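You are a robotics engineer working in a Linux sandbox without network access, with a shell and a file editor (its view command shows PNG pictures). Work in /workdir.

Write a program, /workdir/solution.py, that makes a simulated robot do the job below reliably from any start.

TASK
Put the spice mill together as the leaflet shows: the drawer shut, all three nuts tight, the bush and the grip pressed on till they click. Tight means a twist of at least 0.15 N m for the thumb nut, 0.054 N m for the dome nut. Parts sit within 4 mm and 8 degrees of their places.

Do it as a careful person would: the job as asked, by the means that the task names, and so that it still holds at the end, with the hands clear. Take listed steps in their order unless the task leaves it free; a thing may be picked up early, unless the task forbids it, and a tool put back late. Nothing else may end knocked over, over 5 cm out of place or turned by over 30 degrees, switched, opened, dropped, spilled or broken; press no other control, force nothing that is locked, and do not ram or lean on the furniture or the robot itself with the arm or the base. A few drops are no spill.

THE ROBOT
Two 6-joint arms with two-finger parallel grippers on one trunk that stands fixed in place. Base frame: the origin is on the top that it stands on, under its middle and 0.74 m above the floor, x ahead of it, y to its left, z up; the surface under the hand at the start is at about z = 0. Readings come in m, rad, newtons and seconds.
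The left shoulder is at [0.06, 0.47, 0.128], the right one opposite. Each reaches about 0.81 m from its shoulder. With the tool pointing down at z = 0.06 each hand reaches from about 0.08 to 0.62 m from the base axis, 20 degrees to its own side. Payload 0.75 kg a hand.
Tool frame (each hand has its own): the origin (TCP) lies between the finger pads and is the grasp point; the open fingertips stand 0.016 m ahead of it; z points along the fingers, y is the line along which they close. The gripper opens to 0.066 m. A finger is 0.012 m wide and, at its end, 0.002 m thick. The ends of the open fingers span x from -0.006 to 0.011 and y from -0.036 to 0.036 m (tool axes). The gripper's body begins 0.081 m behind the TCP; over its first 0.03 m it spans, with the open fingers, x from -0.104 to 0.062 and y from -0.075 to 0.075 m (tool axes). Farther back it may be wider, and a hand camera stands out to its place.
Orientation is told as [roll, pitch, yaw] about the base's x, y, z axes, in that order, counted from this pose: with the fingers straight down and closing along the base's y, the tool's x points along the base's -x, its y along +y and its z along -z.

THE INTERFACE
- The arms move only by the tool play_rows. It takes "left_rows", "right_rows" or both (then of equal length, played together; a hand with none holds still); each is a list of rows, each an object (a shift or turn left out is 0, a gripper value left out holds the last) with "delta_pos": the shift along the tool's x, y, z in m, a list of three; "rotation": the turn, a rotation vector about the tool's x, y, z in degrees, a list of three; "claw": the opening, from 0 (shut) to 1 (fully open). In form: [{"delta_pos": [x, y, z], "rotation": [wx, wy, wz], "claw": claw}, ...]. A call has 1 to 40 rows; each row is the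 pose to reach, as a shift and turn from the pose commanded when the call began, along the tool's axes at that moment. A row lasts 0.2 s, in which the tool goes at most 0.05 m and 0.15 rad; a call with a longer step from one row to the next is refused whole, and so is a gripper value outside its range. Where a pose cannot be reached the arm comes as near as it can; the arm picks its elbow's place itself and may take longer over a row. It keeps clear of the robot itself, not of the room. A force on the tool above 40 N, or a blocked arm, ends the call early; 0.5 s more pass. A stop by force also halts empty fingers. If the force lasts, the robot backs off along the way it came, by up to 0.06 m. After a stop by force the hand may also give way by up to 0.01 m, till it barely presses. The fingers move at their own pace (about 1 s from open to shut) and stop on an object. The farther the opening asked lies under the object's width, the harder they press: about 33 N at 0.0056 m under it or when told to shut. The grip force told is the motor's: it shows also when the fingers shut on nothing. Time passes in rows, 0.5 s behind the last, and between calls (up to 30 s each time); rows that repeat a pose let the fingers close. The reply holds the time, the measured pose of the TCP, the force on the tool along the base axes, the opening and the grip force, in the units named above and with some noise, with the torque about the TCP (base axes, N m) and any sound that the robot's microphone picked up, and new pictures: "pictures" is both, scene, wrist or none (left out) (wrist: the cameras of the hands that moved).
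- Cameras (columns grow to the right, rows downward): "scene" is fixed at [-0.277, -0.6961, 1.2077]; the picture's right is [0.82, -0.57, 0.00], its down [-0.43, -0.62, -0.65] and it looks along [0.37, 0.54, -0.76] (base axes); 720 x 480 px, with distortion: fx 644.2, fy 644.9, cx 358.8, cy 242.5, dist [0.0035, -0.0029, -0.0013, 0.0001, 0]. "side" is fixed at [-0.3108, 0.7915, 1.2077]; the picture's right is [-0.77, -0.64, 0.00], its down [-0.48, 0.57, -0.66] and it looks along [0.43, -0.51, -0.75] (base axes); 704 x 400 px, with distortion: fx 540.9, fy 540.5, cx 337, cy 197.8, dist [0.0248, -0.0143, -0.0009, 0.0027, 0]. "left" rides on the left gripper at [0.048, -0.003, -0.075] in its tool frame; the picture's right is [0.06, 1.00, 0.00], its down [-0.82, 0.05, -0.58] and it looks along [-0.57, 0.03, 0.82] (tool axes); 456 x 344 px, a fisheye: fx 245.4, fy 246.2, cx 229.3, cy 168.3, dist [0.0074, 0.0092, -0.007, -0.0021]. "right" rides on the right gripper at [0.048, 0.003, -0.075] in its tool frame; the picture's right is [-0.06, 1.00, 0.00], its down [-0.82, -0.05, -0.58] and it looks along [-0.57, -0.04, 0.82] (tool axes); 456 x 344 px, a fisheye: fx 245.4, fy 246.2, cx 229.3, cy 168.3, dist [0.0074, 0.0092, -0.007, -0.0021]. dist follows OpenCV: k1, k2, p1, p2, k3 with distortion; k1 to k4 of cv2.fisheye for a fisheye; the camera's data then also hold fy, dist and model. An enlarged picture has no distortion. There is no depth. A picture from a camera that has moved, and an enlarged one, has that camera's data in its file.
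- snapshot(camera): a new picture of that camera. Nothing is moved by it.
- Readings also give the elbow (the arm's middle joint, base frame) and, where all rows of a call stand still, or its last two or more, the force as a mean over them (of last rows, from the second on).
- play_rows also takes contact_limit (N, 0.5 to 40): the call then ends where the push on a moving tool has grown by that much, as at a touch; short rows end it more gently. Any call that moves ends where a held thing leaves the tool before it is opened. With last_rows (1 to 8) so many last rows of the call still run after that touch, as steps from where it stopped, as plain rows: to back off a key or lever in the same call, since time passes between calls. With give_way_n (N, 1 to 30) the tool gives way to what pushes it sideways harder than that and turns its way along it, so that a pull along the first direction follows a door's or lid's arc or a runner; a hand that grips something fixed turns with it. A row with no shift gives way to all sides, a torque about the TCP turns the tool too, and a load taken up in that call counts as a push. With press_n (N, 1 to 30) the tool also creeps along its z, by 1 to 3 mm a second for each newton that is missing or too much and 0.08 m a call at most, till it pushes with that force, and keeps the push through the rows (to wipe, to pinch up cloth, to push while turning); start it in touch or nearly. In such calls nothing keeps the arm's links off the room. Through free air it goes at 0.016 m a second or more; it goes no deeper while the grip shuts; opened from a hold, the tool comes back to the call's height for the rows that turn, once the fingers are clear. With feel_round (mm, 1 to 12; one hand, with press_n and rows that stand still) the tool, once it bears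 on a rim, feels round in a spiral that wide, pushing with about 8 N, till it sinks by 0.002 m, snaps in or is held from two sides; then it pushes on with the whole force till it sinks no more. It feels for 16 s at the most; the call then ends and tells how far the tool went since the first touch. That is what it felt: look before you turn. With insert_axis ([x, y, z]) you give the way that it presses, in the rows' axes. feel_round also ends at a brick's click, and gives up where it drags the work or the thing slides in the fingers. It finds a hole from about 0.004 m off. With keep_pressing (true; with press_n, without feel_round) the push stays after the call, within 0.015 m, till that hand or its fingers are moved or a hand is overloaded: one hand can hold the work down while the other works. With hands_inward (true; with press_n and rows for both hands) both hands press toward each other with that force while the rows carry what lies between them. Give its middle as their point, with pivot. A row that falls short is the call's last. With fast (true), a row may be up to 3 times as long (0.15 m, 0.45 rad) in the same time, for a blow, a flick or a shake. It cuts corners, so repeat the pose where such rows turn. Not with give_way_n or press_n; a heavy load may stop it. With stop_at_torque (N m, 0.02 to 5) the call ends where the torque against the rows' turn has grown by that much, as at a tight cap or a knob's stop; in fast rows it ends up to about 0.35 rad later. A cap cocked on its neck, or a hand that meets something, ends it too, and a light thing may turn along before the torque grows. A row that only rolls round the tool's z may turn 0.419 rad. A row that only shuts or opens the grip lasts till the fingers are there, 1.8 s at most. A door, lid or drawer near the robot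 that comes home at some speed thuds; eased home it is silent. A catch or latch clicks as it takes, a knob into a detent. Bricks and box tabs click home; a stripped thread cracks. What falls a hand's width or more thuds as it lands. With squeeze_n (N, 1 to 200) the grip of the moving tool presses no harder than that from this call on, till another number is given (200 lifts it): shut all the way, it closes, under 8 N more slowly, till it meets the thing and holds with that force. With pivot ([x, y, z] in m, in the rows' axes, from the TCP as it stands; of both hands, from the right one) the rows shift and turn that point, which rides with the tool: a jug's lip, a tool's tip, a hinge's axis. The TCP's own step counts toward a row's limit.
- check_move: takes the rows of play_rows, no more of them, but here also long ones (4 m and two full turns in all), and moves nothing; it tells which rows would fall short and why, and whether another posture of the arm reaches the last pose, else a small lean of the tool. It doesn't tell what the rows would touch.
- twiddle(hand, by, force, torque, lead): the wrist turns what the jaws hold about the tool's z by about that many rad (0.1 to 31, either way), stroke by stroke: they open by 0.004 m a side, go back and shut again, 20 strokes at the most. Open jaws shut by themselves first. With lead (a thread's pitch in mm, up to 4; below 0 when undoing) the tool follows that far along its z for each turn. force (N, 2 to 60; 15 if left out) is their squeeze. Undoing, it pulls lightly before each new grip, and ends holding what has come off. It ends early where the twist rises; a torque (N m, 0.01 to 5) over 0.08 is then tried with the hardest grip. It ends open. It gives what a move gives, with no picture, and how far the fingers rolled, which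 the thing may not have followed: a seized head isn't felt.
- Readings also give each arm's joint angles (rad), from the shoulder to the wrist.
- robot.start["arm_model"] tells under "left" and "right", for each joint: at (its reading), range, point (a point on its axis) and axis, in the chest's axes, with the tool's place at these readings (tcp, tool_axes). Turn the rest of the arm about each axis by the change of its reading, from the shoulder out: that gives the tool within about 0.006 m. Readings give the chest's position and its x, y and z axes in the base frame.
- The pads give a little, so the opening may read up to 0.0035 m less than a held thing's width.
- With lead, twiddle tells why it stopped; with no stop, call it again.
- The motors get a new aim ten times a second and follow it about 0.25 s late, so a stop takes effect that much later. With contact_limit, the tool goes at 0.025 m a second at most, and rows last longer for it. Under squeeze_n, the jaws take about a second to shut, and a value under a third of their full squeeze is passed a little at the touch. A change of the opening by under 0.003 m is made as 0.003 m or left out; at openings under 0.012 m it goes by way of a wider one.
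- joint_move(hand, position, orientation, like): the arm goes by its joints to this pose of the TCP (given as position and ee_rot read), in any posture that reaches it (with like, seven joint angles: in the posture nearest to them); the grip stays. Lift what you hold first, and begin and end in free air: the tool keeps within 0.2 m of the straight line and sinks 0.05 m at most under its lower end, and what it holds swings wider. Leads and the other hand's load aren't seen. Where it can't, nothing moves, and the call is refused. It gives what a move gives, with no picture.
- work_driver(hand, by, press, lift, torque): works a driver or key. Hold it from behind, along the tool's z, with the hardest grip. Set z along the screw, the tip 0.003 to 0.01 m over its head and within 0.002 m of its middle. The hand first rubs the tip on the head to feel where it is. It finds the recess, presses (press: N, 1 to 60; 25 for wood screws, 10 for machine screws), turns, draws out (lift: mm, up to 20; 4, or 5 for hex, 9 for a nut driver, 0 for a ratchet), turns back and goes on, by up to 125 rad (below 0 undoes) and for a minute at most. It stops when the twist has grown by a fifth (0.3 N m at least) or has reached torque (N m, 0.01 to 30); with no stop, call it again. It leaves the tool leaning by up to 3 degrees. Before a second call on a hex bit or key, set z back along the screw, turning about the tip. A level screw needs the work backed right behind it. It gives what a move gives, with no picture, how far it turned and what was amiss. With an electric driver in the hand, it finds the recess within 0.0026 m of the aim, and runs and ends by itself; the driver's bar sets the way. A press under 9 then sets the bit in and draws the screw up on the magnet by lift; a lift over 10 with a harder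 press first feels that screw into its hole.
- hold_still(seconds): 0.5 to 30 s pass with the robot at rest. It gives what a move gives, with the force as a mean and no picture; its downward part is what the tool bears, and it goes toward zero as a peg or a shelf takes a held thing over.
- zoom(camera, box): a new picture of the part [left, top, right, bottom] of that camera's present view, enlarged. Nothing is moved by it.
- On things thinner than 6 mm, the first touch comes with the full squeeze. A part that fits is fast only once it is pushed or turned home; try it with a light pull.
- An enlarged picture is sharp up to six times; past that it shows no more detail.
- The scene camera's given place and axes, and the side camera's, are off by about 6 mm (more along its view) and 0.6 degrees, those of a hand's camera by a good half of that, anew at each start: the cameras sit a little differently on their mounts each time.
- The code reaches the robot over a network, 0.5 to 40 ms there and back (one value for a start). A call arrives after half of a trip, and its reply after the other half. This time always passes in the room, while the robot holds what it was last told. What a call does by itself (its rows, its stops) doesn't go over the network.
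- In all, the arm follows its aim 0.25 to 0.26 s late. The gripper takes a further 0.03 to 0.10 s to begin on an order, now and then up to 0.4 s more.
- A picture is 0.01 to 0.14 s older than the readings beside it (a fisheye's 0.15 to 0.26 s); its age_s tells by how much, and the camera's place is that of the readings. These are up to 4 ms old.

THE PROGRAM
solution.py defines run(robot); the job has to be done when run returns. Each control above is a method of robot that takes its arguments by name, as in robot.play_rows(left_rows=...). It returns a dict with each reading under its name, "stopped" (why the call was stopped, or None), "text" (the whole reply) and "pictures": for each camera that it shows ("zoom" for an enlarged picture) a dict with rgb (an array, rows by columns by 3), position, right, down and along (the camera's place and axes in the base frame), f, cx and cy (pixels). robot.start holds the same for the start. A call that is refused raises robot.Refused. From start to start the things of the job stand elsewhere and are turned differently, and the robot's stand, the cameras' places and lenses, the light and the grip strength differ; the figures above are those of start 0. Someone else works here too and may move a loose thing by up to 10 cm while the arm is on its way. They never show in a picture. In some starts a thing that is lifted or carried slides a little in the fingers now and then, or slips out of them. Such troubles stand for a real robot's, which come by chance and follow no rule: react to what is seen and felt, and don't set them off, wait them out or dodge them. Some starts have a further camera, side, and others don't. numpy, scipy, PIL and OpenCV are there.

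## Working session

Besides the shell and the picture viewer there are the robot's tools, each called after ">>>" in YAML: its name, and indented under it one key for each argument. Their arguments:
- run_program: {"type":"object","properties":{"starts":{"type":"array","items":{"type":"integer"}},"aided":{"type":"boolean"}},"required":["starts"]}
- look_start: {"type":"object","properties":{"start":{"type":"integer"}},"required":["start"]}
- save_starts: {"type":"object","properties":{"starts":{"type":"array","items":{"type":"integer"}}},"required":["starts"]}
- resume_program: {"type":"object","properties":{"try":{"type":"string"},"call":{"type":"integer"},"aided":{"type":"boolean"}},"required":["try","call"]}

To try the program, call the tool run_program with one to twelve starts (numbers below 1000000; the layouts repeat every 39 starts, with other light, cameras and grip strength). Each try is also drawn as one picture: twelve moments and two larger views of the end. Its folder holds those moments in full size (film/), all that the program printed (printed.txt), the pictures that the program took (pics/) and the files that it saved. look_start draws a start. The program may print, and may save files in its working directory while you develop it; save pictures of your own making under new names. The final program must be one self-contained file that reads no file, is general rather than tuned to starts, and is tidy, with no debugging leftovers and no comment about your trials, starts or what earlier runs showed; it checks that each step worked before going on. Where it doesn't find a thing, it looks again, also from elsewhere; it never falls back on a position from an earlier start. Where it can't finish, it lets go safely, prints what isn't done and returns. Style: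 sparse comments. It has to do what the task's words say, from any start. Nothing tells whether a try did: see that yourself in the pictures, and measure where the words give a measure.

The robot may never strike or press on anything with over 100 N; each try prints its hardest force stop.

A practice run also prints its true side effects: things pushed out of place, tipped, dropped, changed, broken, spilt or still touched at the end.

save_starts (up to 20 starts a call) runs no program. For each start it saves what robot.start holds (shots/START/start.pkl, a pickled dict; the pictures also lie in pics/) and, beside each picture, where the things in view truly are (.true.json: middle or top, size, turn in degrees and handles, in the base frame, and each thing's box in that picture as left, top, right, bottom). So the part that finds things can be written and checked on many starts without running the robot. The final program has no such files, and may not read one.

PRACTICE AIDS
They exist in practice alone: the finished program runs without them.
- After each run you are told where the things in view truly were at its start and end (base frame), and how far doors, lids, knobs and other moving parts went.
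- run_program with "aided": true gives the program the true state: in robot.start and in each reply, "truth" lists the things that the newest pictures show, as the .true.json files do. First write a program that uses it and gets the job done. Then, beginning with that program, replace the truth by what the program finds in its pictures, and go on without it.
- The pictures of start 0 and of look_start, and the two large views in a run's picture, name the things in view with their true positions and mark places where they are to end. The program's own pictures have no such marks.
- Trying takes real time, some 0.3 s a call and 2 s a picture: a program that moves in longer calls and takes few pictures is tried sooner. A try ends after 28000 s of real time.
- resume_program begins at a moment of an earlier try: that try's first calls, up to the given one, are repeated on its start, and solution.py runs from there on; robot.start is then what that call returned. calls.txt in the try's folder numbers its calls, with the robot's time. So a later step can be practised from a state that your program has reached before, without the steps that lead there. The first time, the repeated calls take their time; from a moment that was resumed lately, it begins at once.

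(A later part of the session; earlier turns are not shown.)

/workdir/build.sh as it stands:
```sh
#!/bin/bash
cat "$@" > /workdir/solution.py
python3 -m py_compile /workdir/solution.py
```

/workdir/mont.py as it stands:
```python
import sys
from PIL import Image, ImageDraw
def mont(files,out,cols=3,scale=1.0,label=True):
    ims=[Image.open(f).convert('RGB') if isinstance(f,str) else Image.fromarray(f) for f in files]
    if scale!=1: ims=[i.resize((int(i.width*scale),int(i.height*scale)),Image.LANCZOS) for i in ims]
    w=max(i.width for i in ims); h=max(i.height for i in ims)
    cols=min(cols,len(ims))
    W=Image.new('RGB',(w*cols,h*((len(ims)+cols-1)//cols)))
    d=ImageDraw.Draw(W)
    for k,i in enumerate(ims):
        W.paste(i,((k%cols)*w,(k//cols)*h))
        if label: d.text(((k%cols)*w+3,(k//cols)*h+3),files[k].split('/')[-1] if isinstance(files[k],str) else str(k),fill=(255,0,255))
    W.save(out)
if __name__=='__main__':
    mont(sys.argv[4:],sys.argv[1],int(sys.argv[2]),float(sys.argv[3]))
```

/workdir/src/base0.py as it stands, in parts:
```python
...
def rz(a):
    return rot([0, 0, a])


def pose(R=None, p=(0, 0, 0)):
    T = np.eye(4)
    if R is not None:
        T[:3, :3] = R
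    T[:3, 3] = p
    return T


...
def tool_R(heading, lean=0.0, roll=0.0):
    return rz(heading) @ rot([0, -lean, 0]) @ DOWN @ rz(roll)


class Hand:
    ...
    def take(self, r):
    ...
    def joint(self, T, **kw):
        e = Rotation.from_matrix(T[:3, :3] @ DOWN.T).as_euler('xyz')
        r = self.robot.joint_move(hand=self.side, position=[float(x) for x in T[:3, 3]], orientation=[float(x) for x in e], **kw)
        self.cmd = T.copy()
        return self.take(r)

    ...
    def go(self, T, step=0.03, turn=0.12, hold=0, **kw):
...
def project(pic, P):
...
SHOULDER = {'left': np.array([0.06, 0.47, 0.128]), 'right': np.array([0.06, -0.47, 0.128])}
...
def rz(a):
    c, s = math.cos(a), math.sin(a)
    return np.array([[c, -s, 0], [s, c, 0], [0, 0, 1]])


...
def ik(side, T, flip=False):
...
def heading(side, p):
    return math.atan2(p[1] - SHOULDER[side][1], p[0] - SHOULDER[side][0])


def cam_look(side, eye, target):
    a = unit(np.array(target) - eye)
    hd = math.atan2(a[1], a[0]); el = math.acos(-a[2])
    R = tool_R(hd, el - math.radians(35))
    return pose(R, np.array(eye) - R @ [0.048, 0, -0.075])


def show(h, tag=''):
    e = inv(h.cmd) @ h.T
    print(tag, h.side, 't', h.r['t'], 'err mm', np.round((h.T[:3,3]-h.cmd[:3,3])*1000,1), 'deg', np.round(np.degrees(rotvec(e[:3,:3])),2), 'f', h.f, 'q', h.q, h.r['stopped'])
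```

View /workdir/v/a.png

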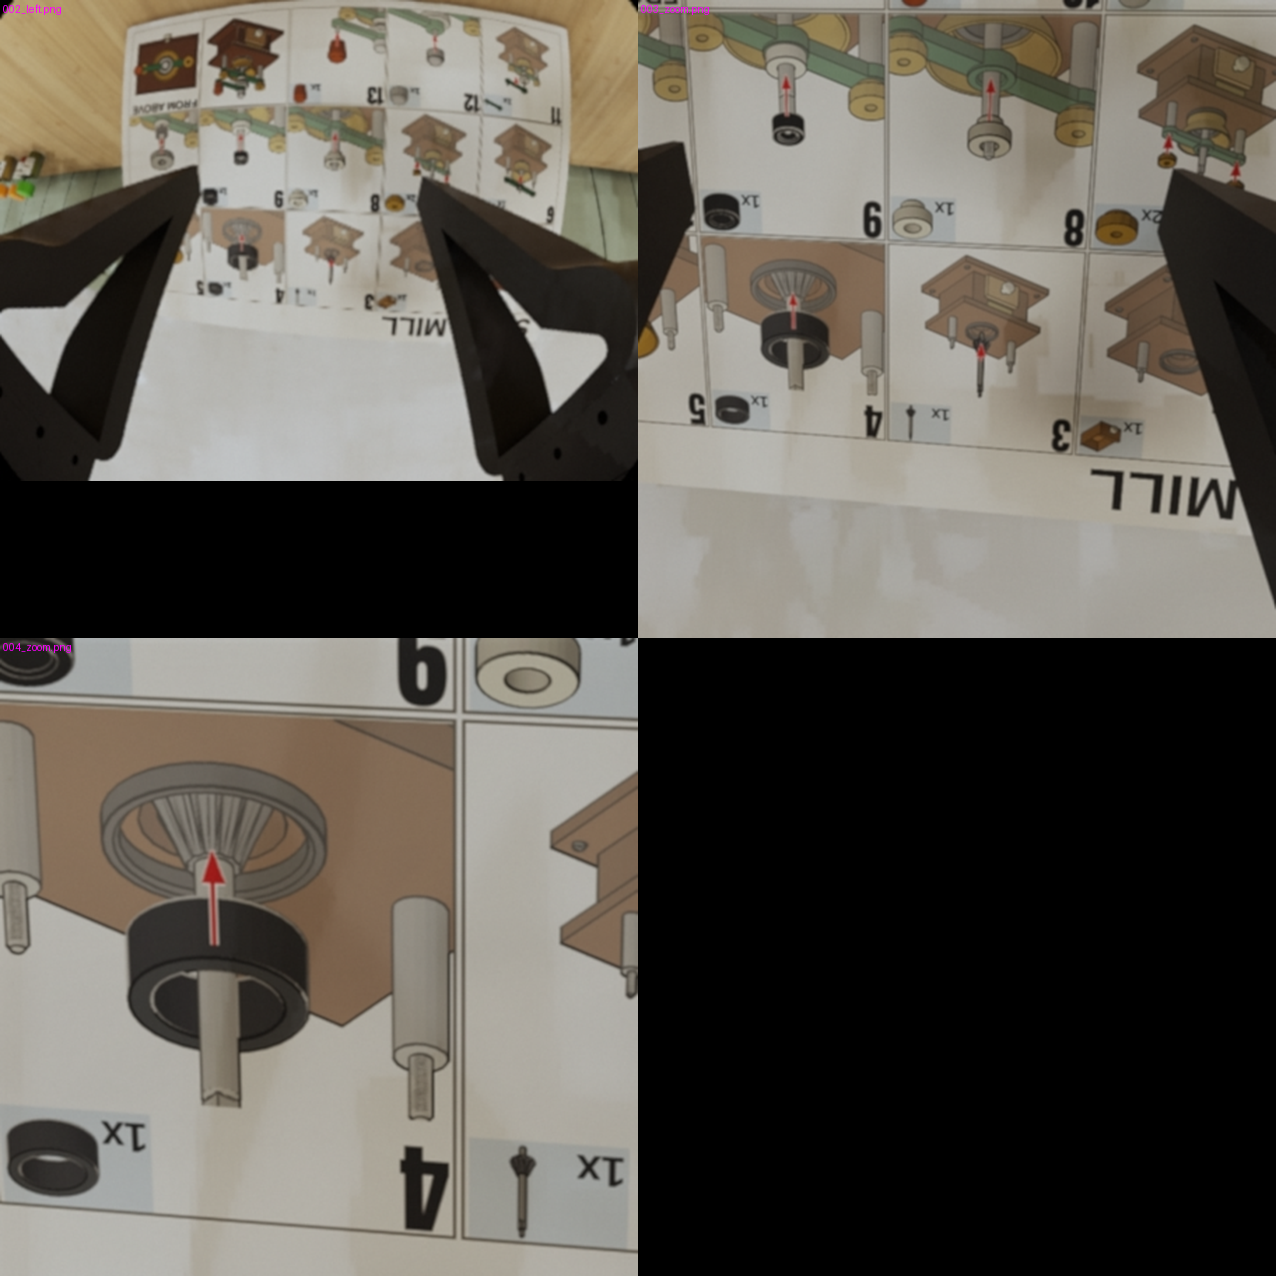

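```bash
cd /workdir; cat >> src/base0.py <<'EOF'


def unproject_px(pic, px):
    px = np.atleast_2d(px).astype(float)
    x = (px[:, 0] - pic['cx']) / pic['f']
    y = (px[:, 1] - pic['cy']) / pic.get('fy', pic['f'])
    if pic.get('model') == 'fisheye':
        k = pic['dist']
        rd = np.hypot(x, y)
        th = rd.copy()
        for _ in range(5):
            th = rd / (1 + k[0] * th**2 + k[1] * th**4 + k[2] * th**6 + k[3] * th**8)
        s = np.sin(th) / np.maximum(rd, 1e-9)
        c = np.c_[x * s, y * s, np.cos(th)]
    else:
        c = np.c_[x, y, np.ones_like(x)]
        c /= np.linalg.norm(c, axis=1)[:, None]
    return c @ np.array([pic['right'], pic['down'], pic['along']])


def zoom_at(robot, side, pic, P, radius):
    c = project(pic, np.array([P]))[0]
    r = max(radius / np.linalg.norm(np.array(P) - pic['position']) * pic['f'], 20)
    box = [max(0, c[0] - r), max(0, c[1] - r), min(455, c[0] + r), min(343, c[1] + r)]
    return robot.zoom(camera=side, box=[int(b) for b in box])['pictures']['zoom']
EOF
cat > exp/e2.py <<'EOF'
def run(robot):
    L, R = Hand(robot, 'left'), Hand(robot, 'right')
    T = cam_look('left', np.array([0.38,0.12,0.27]), [0.62,0.05,0.2])
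    r = L.joint(T); robot.hold_still(seconds=1)
    for y in (38,113):
        for x in (112,172,239,308,374):
            robot.zoom(camera='left', box=[x-37,y-37,x+37,y+37])
    robot.zoom(camera='left', box=[270,150,345,225])
    robot.zoom(camera='left', box=[205,150,280,225])
    robot.zoom(camera='left', box=[90,150,165,225])
    tr = {}
    for t in robot.start['truth']: tr.setdefault(t['name'], t)
    tr['mill'] = {'centre':[0.345,0.03,0.09]}
    L.joint(pose(tool_R(-0.5),[0.3,0.35,0.25]))
    for name,h,dist,rad in [('grinding spindle',L,0.2,0.075),('mill bridge',L,0.2,0.08),('brass hopper',L,0.2,0.05),('mill drawer',L,0.22,0.07),('spindle block',L,0.2,0.06),
                       ('grinding ring',R,0.17,0.03),('nylon bush',R,0.17,0.02),('spacer',R,0.17,0.02),('notched collar',R,0.17,0.025),('dome nut',R,0.17,0.02),('mill crank',R,0.17,0.06),('crank grip',R,0.17,0.025)]:
        c = np.array(tr[name]['centre'])
        hd = heading(h.side,c)
        for el in (15,50):
            a = np.array([math.cos(hd)*math.sin(math.radians(el)),math.sin(hd)*math.sin(math.radians(el)),-math.cos(math.radians(el))])
            T = cam_look(h.side, c-a*dist*(1 if el<30 else 1.25), c)
            if ik(h.side,T) is None: print('no', name, el); continue
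            h.go(pose(h.cmd[:3,:3],[*h.cmd[:2,3],0.2])); h.go(pose(T[:3,:3],[*T[:2,3],0.2])); h.go(T,hold=4); show(h,name)
            pic = robot.snapshot(camera=h.side)['pictures'][h.side]
            zoom_at(robot,h.side,pic,c,rad*1.3)
        if name=='spindle block': L.joint(pose(tool_R(0),[0.35,0.47,0.25]))
EOF
./build.sh src/base0.py exp/e2.py
```

```text
(no output)
```

>>> run_program:
  starts: [0]
  aided: true

```text
start 0: the program ran to its end; ended at 133 s after 137 calls; force stops 0; side effects: none; picture: runs/007_start0/film.png
truly, at the start (base frame, m): mill drawer middle [0.104, 0.1, 0.021], turned -91.0 degrees; grinding spindle middle [0.306, 0.481, 0.01], turned 40.0 degrees; grinding ring middle [0.201, -0.002, 0.01], turned -79.0 degrees; brass hopper middle [0.101, 0.286, 0.018], turned -2.0 degrees; mill bridge middle [0.378, 0.332, 0.006], turned 153.0 degrees; spacer middle [0.274, -0.114, 0.006], turned -139.0 degrees; notched collar middle [0.211, -0.126, 0.005], turned 119.0 degrees; mill crank middle [0.392, -0.149, 0.012], turned 67.0 degrees; thumb nut middle [0.44, -0.027, 0.007], turned 46.0 degrees; thumb nut middle [0.44, -0.36, 0.007], turned -18.0 degrees; nylon bush middle [0.197, -0.062, 0.009], turned 127.0 degrees; dome nut middle [0.237, -0.208, 0.01], turned -45.0 degrees; crank grip middle [0.329, -0.413, 0.013], turned -1.0 degrees; spindle block middle [0.445, 0.2, 0.011], turned -90.0 degrees; split peas jar middle [0.715, 0.65, 0.09], turned -85.0 degrees
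truly, at the end (base frame, m): mill drawer middle [0.104, 0.1, 0.021], turned -91.0 degrees; grinding spindle middle [0.306, 0.481, 0.01], turned 40.0 degrees; grinding ring middle [0.201, -0.002, 0.01], turned -79.0 degrees; brass hopper middle [0.101, 0.286, 0.018], turned -2.0 degrees; mill bridge middle [0.378, 0.332, 0.006], turned 153.0 degrees; spacer middle [0.274, -0.114, 0.006], turned -139.0 degrees; notched collar middle [0.211, -0.126, 0.005], turned 119.0 degrees; mill crank middle [0.392, -0.149, 0.012], turned 67.0 degrees; thumb nut middle [0.44, -0.027, 0.007], turned 46.0 degrees; thumb nut middle [0.44, -0.36, 0.007], turned -18.0 degrees; nylon bush middle [0.197, -0.062, 0.009], turned 127.0 degrees; dome nut middle [0.237, -0.208, 0.01], turned -45.0 degrees; crank grip middle [0.329, -0.413, 0.013], turned -1.0 degrees; spindle block middle [0.445, 0.2, 0.011], turned -90.0 degrees; split peas jar middle [0.715, 0.65, 0.09], turned -85.0 degrees
1] q [ 1.456 -0.586  0.     2.407  0.     1.061  0.005] None
spindle block left t 51.4 err mm [-2.5  0.6  1.3] deg [0.01 0.57 0.13] f [0.9 0.4 1.7] q [ 0.613  0.557  0.     1.166  0.     1.778 -0.002] None
spindle block left t 56.3 err mm [-0.7 -2.2  4. ] deg [0.25 0.62 0.08] f [1.8 0.4 2.3] q [ 6.160e-01 -1.220e-01  0.000e+00  2.119e+00  3.000e-03  8.950e-01
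  2.000e-03] None
grinding ring right t 63.9 err mm [ 0.7 -1.5 -6.9] deg [ 0.7   0.68 -0.05] f [1.3 4.3 0.6] q [ 1.281  0.698  0.     1.049 -0.012  1.758 -0.002] None
grinding ring right t 69.2 err mm [ 0.2 -2.3 -1.3] deg [ 0.62  0.1  -0.27] f [-0.2  0.8  1.6] q [ 1.281  0.056  0.     2.023 -0.016  0.803  0.01 ] None
nylon bush right t 74.4 err mm [ 2.7 -0.1  0.4] deg [ 0.61 -0.4   0.05] f [-0.4  0.4  1.8] q [ 1.246  0.469  0.     1.421 -0.012  1.595 -0.002] None
nylon bush right t 79.7 err mm [3.  0.2 2.4] deg [ 0.54 -0.01 -0.34] f [0.4 0.2 1.5] q [ 1.244e+00 -1.170e-01  0.000e+00  2.218e+00 -1.200e-02  7.780e-01
 -2.000e-03] None
spacer right t 85.0 err mm [ 1.7 -0.6  3.4] deg [ 0.45 -0.52 -0.13] f [0.5 0.6 1.7] q [ 1.03   0.419  0.     1.503 -0.007  1.562 -0.002] None
spacer right t 90.2 err mm [-0.6 -0.8  2.3] deg [ 0.49 -0.18 -0.08] f [ 0.7 -0.3  1.7] q [ 1.037 -0.168  0.     2.285 -0.016  0.759  0.017] None
notched collar right t 95.5 err mm [2.6 1.6 1.7] deg [ 0.47 -0.29  0.12] f [0.2 0.4 2.5] q [ 1.157  0.309  0.     1.688 -0.009  1.491  0.002] None
notched collar right t 100.8 err mm [3.1 0.3 0.8] deg [ 0.74 -0.41 -0.21] f [-0.6  0.8  1.3] q [ 1.155 -0.288  0.     2.412 -0.017  0.749  0.009] None
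dome nut right t 106.0 err mm [1.5 2.1 2.9] deg [ 0.5  -0.52  0.04] f [-0.2  0.1  1.9] q [ 0.981  0.124  0.     1.934 -0.007  1.426  0.005] None
dome nut right t 111.4 err mm [ 0.6 -0.5  0.6] deg [ 0.41 -0.41  0.04] f [-0.2 -0.2  1.7] q [ 0.981 -0.532  0.     2.576 -0.012  0.829  0.012] None
mill crank right t 117.1 err mm [ 1.8 -0.5  4.7] deg [ 0.16 -0.29  0.03] f [ 0.2 -0.3  1.6] q [ 0.766  0.574  0.     1.218 -0.003  1.695 -0.002] None
mill crank right t 122.4 err mm [1.8 2.1 4.1] deg [ 0.41 -0.18  0.03] f [0.3 0.4 1.4] q [ 0.773 -0.024  0.     2.096 -0.012  0.805  0.014] None
crank grip right t 127.8 err mm [-0.3  2.1  3.5] deg [-0.24 -0.52  0.04] f [ 0.5 -0.4  1.3] q [ 2.130e-01 -1.200e-02  0.000e+00  2.096e+00  5.000e-03  1.400e+00
  2.000e-03] None
crank grip right t 133.1 err mm [0.2 1.1 2. ] deg [-0.06 -0.58 -0.01] f [-0.7  0.6  1.7] q [ 0.215 -0.73   0.     2.665  0.     0.934  0.005] None
```

```bash
cd /workdir; python3 - <<'EOF'
import glob
from PIL import Image
import numpy as np
from mont import mont
z=sorted(glob.glob('runs/007_start0/pics/*zoom.png'))
print(len(z))
ims=[np.array(Image.open(f).rotate(180)) for f in z]
mont([ims[i] for i in (10,11,12,9,8,7,6,5,4,3,2,1,0)][:12],'v/a.png',4,0.85)
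mont([ims[i] for i in (1,0)],'v/b.png',4,1.3)
mont(ims[13:25],'v/c.png',4,0.85)
mont(ims[25:37],'v/d.png',4,0.85)
EOF
```

```text
37
```

View /workdir/v/a.png

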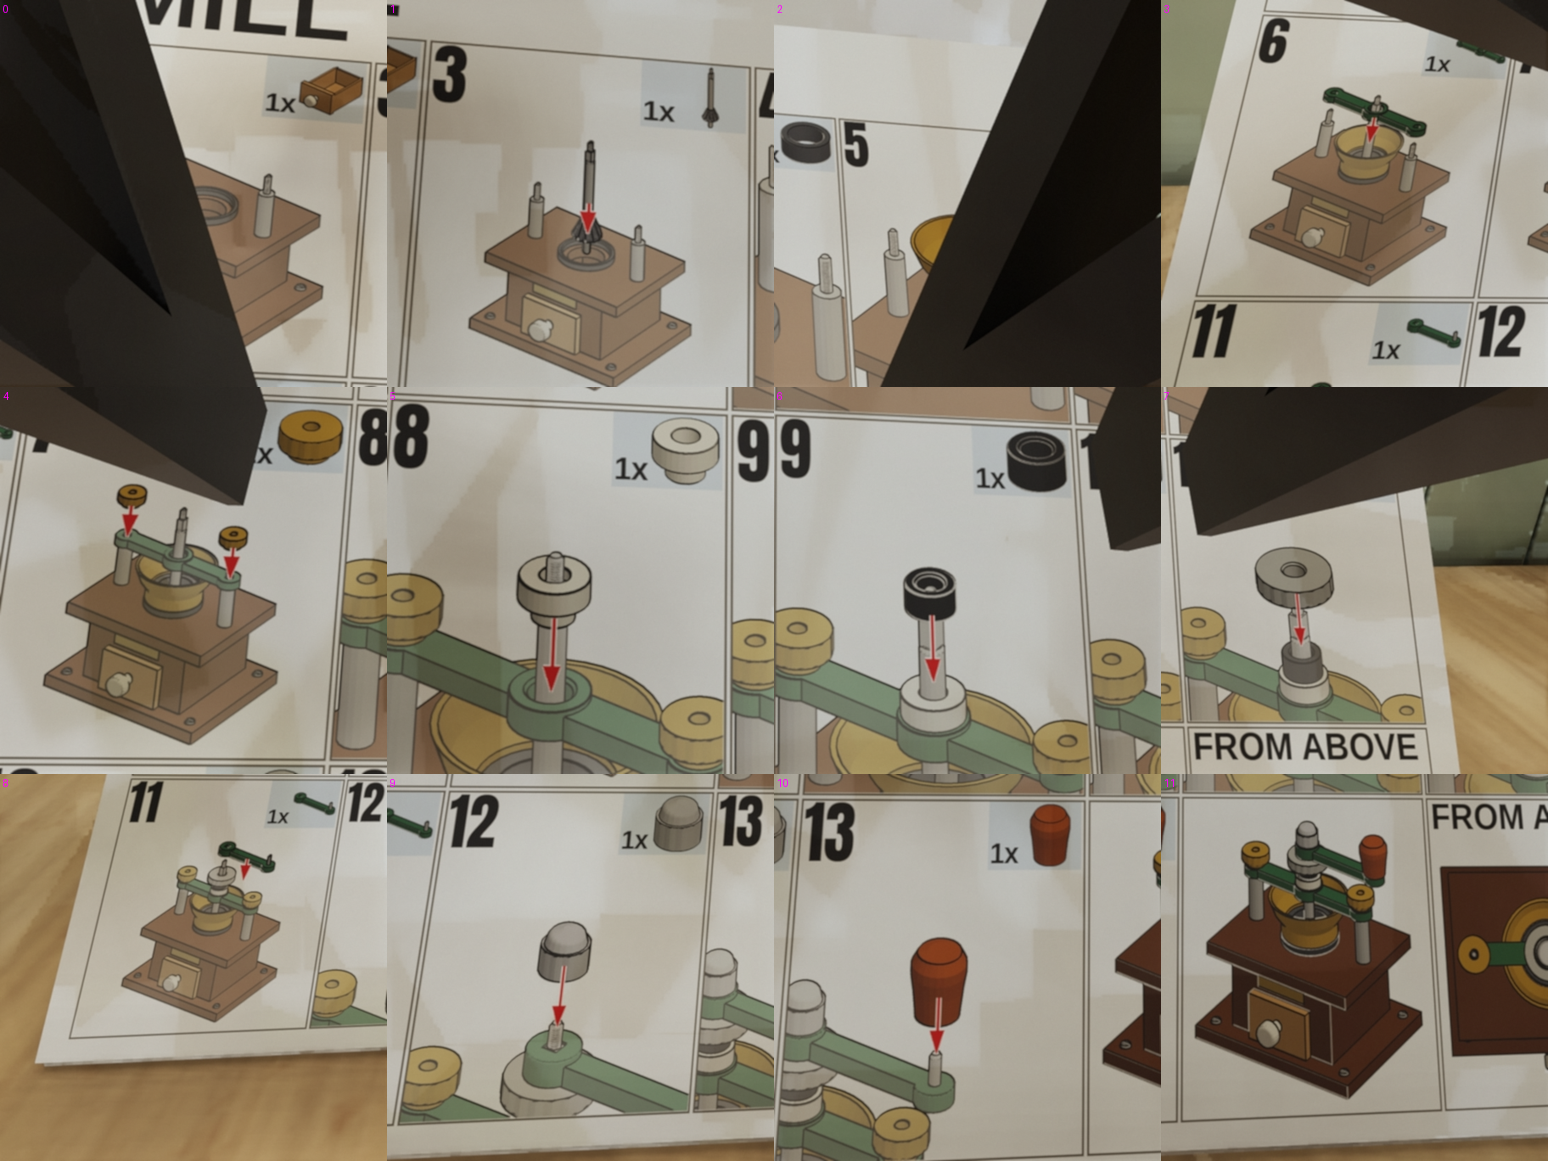

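View /workdir/v/b.png

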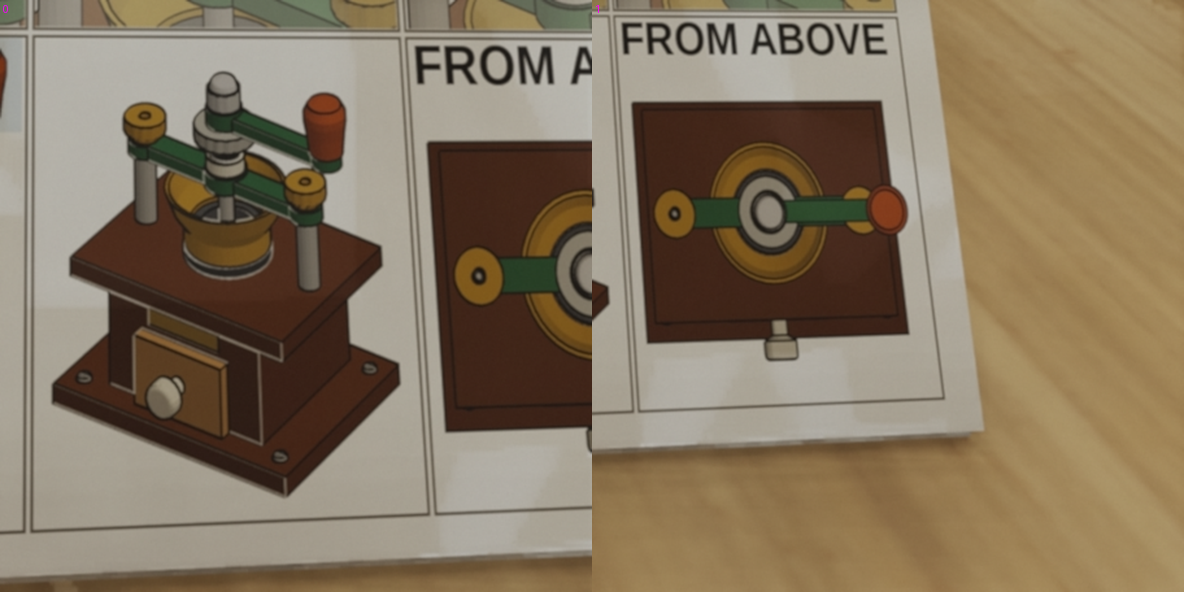

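View /workdir/v/c.png

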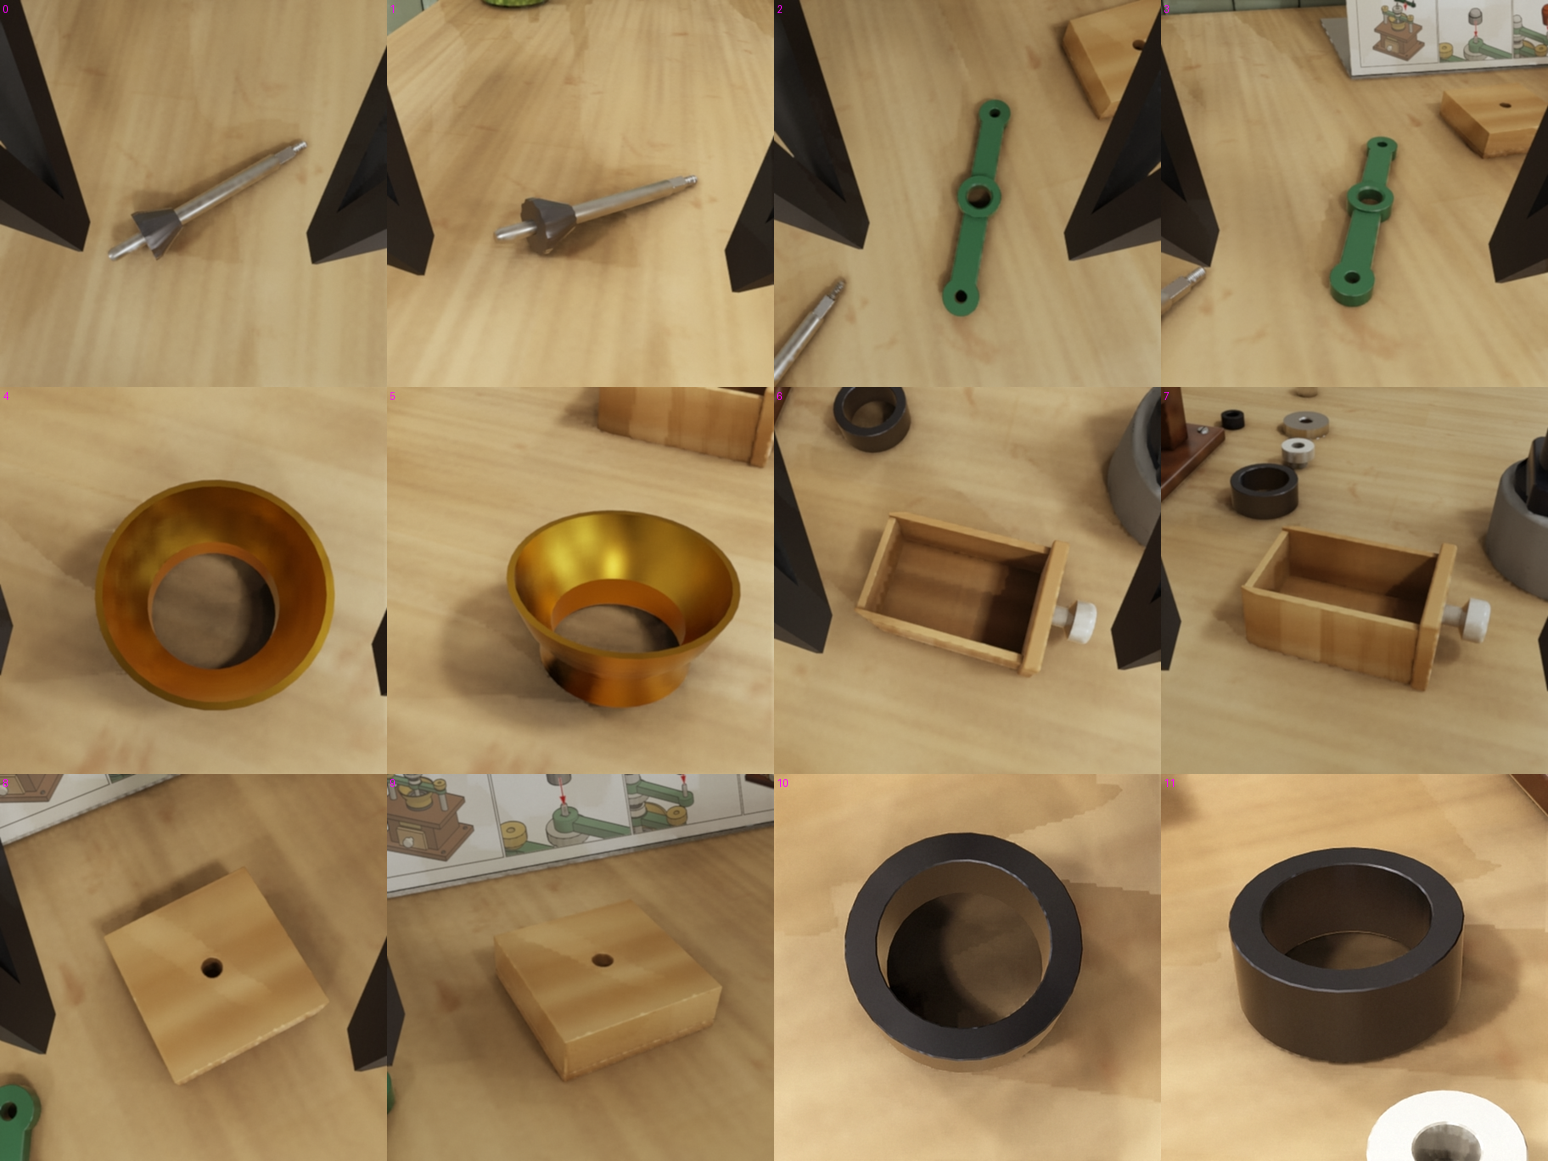

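View /workdir/v/d.png

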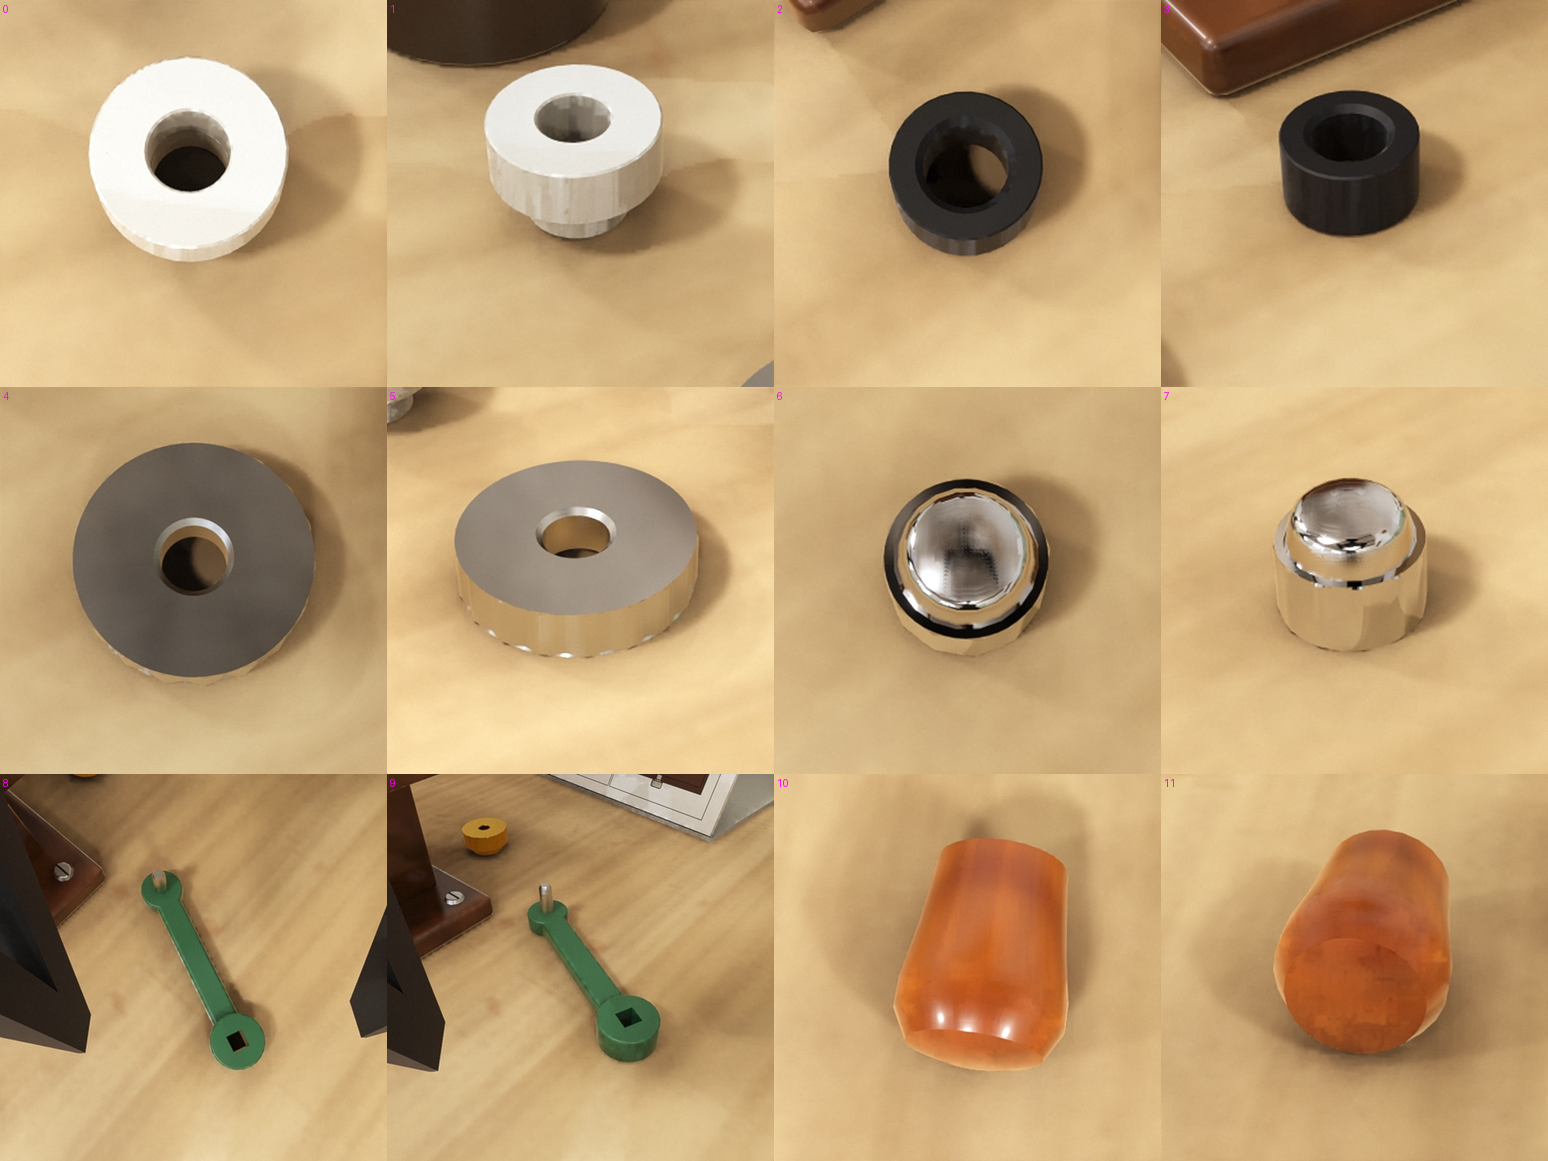

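```bash
cd /workdir; cat >> src/base0.py <<'EOF'


LOG = []


def rec(h, pic, tag):
    LOG.append({'tag': tag, 'side': h.side, 'q': np.delete(h.q, 2), 'T': h.T.copy(), 'cmd': h.cmd.copy(), 'opening': h.opening, 'pic': pic, 't': h.r['t'], 'f': h.f})


def dump():
    pickle.dump(LOG, open('log.pkl', 'wb'))
EOF
cat > exp/e3.py <<'EOF'
def run(robot):
    L, R = Hand(robot, 'left'), Hand(robot, 'right')
    rng = np.random.default_rng(1)
    c = np.array([0.345,0.04,0.07])
    R.joint(pose(tool_R(0),[0.3,-0.45,0.25]))
    for cam,box in (('scene',[345,215,465,335]),('side',[295,155,395,245])):
        rec(L, robot.zoom(camera=cam,box=box)['pictures']['zoom'], cam)
    for h in (L,R):
        n=0
        while n<22:
            hd = heading(h.side,c)+rng.uniform(-0.9,0.9); el=rng.uniform(25,80); dist=rng.uniform(0.24,0.33)
            a = np.array([math.cos(hd)*math.sin(math.radians(el)),math.sin(hd)*math.sin(math.radians(el)),-math.cos(math.radians(el))])
            T = cam_look(h.side, c-a*dist, c)
            T = T@pose(rz(rng.uniform(-0.3,0.3)))
            q = ik(h.side,T)
            if q is None or T[2,3]<0.17 or abs(q[3])>1.3 or q[4]<0.3: continue
            if np.linalg.norm((T[:2,3]-T[:2,2]*0.15))<0.2: continue
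            n+=1
            h.go(T,hold=5); show(h)
            pic = robot.snapshot(camera=h.side)['pictures'][h.side]
            z = zoom_at(robot,h.side,pic,c,0.135)
            h.take(robot.hold_still(seconds=0.5))
            rec(h,pic,'snap'); rec(h,z,'zoom')
        if h is L:
            T = pose(tool_R(-1.0),[0.3,0.15,0.2]); h.go(T,hold=5); show(h,'start')
            for ax in range(3):
                for d in [1]*6+[-1]*6:
                    T = T.copy(); T[ax,3]+=d*0.001
                    h.go(T,hold=1); print(ax,d,np.round((h.T[:3,3]-[0.3,0.15,0.2])*1000,1),h.f)
            for i in range(5):
                h.take(robot.hold_still(seconds=1)); print(np.round((h.T[:3,3]-[0.3,0.15,0.2])*1000,1),h.f)
        h.joint(pose(tool_R(0),[0.3,SHOULDER[h.side][1],0.25]))
    dump()
EOF
./build.sh src/base0.py exp/e3.py
```

```text
(no output)
```

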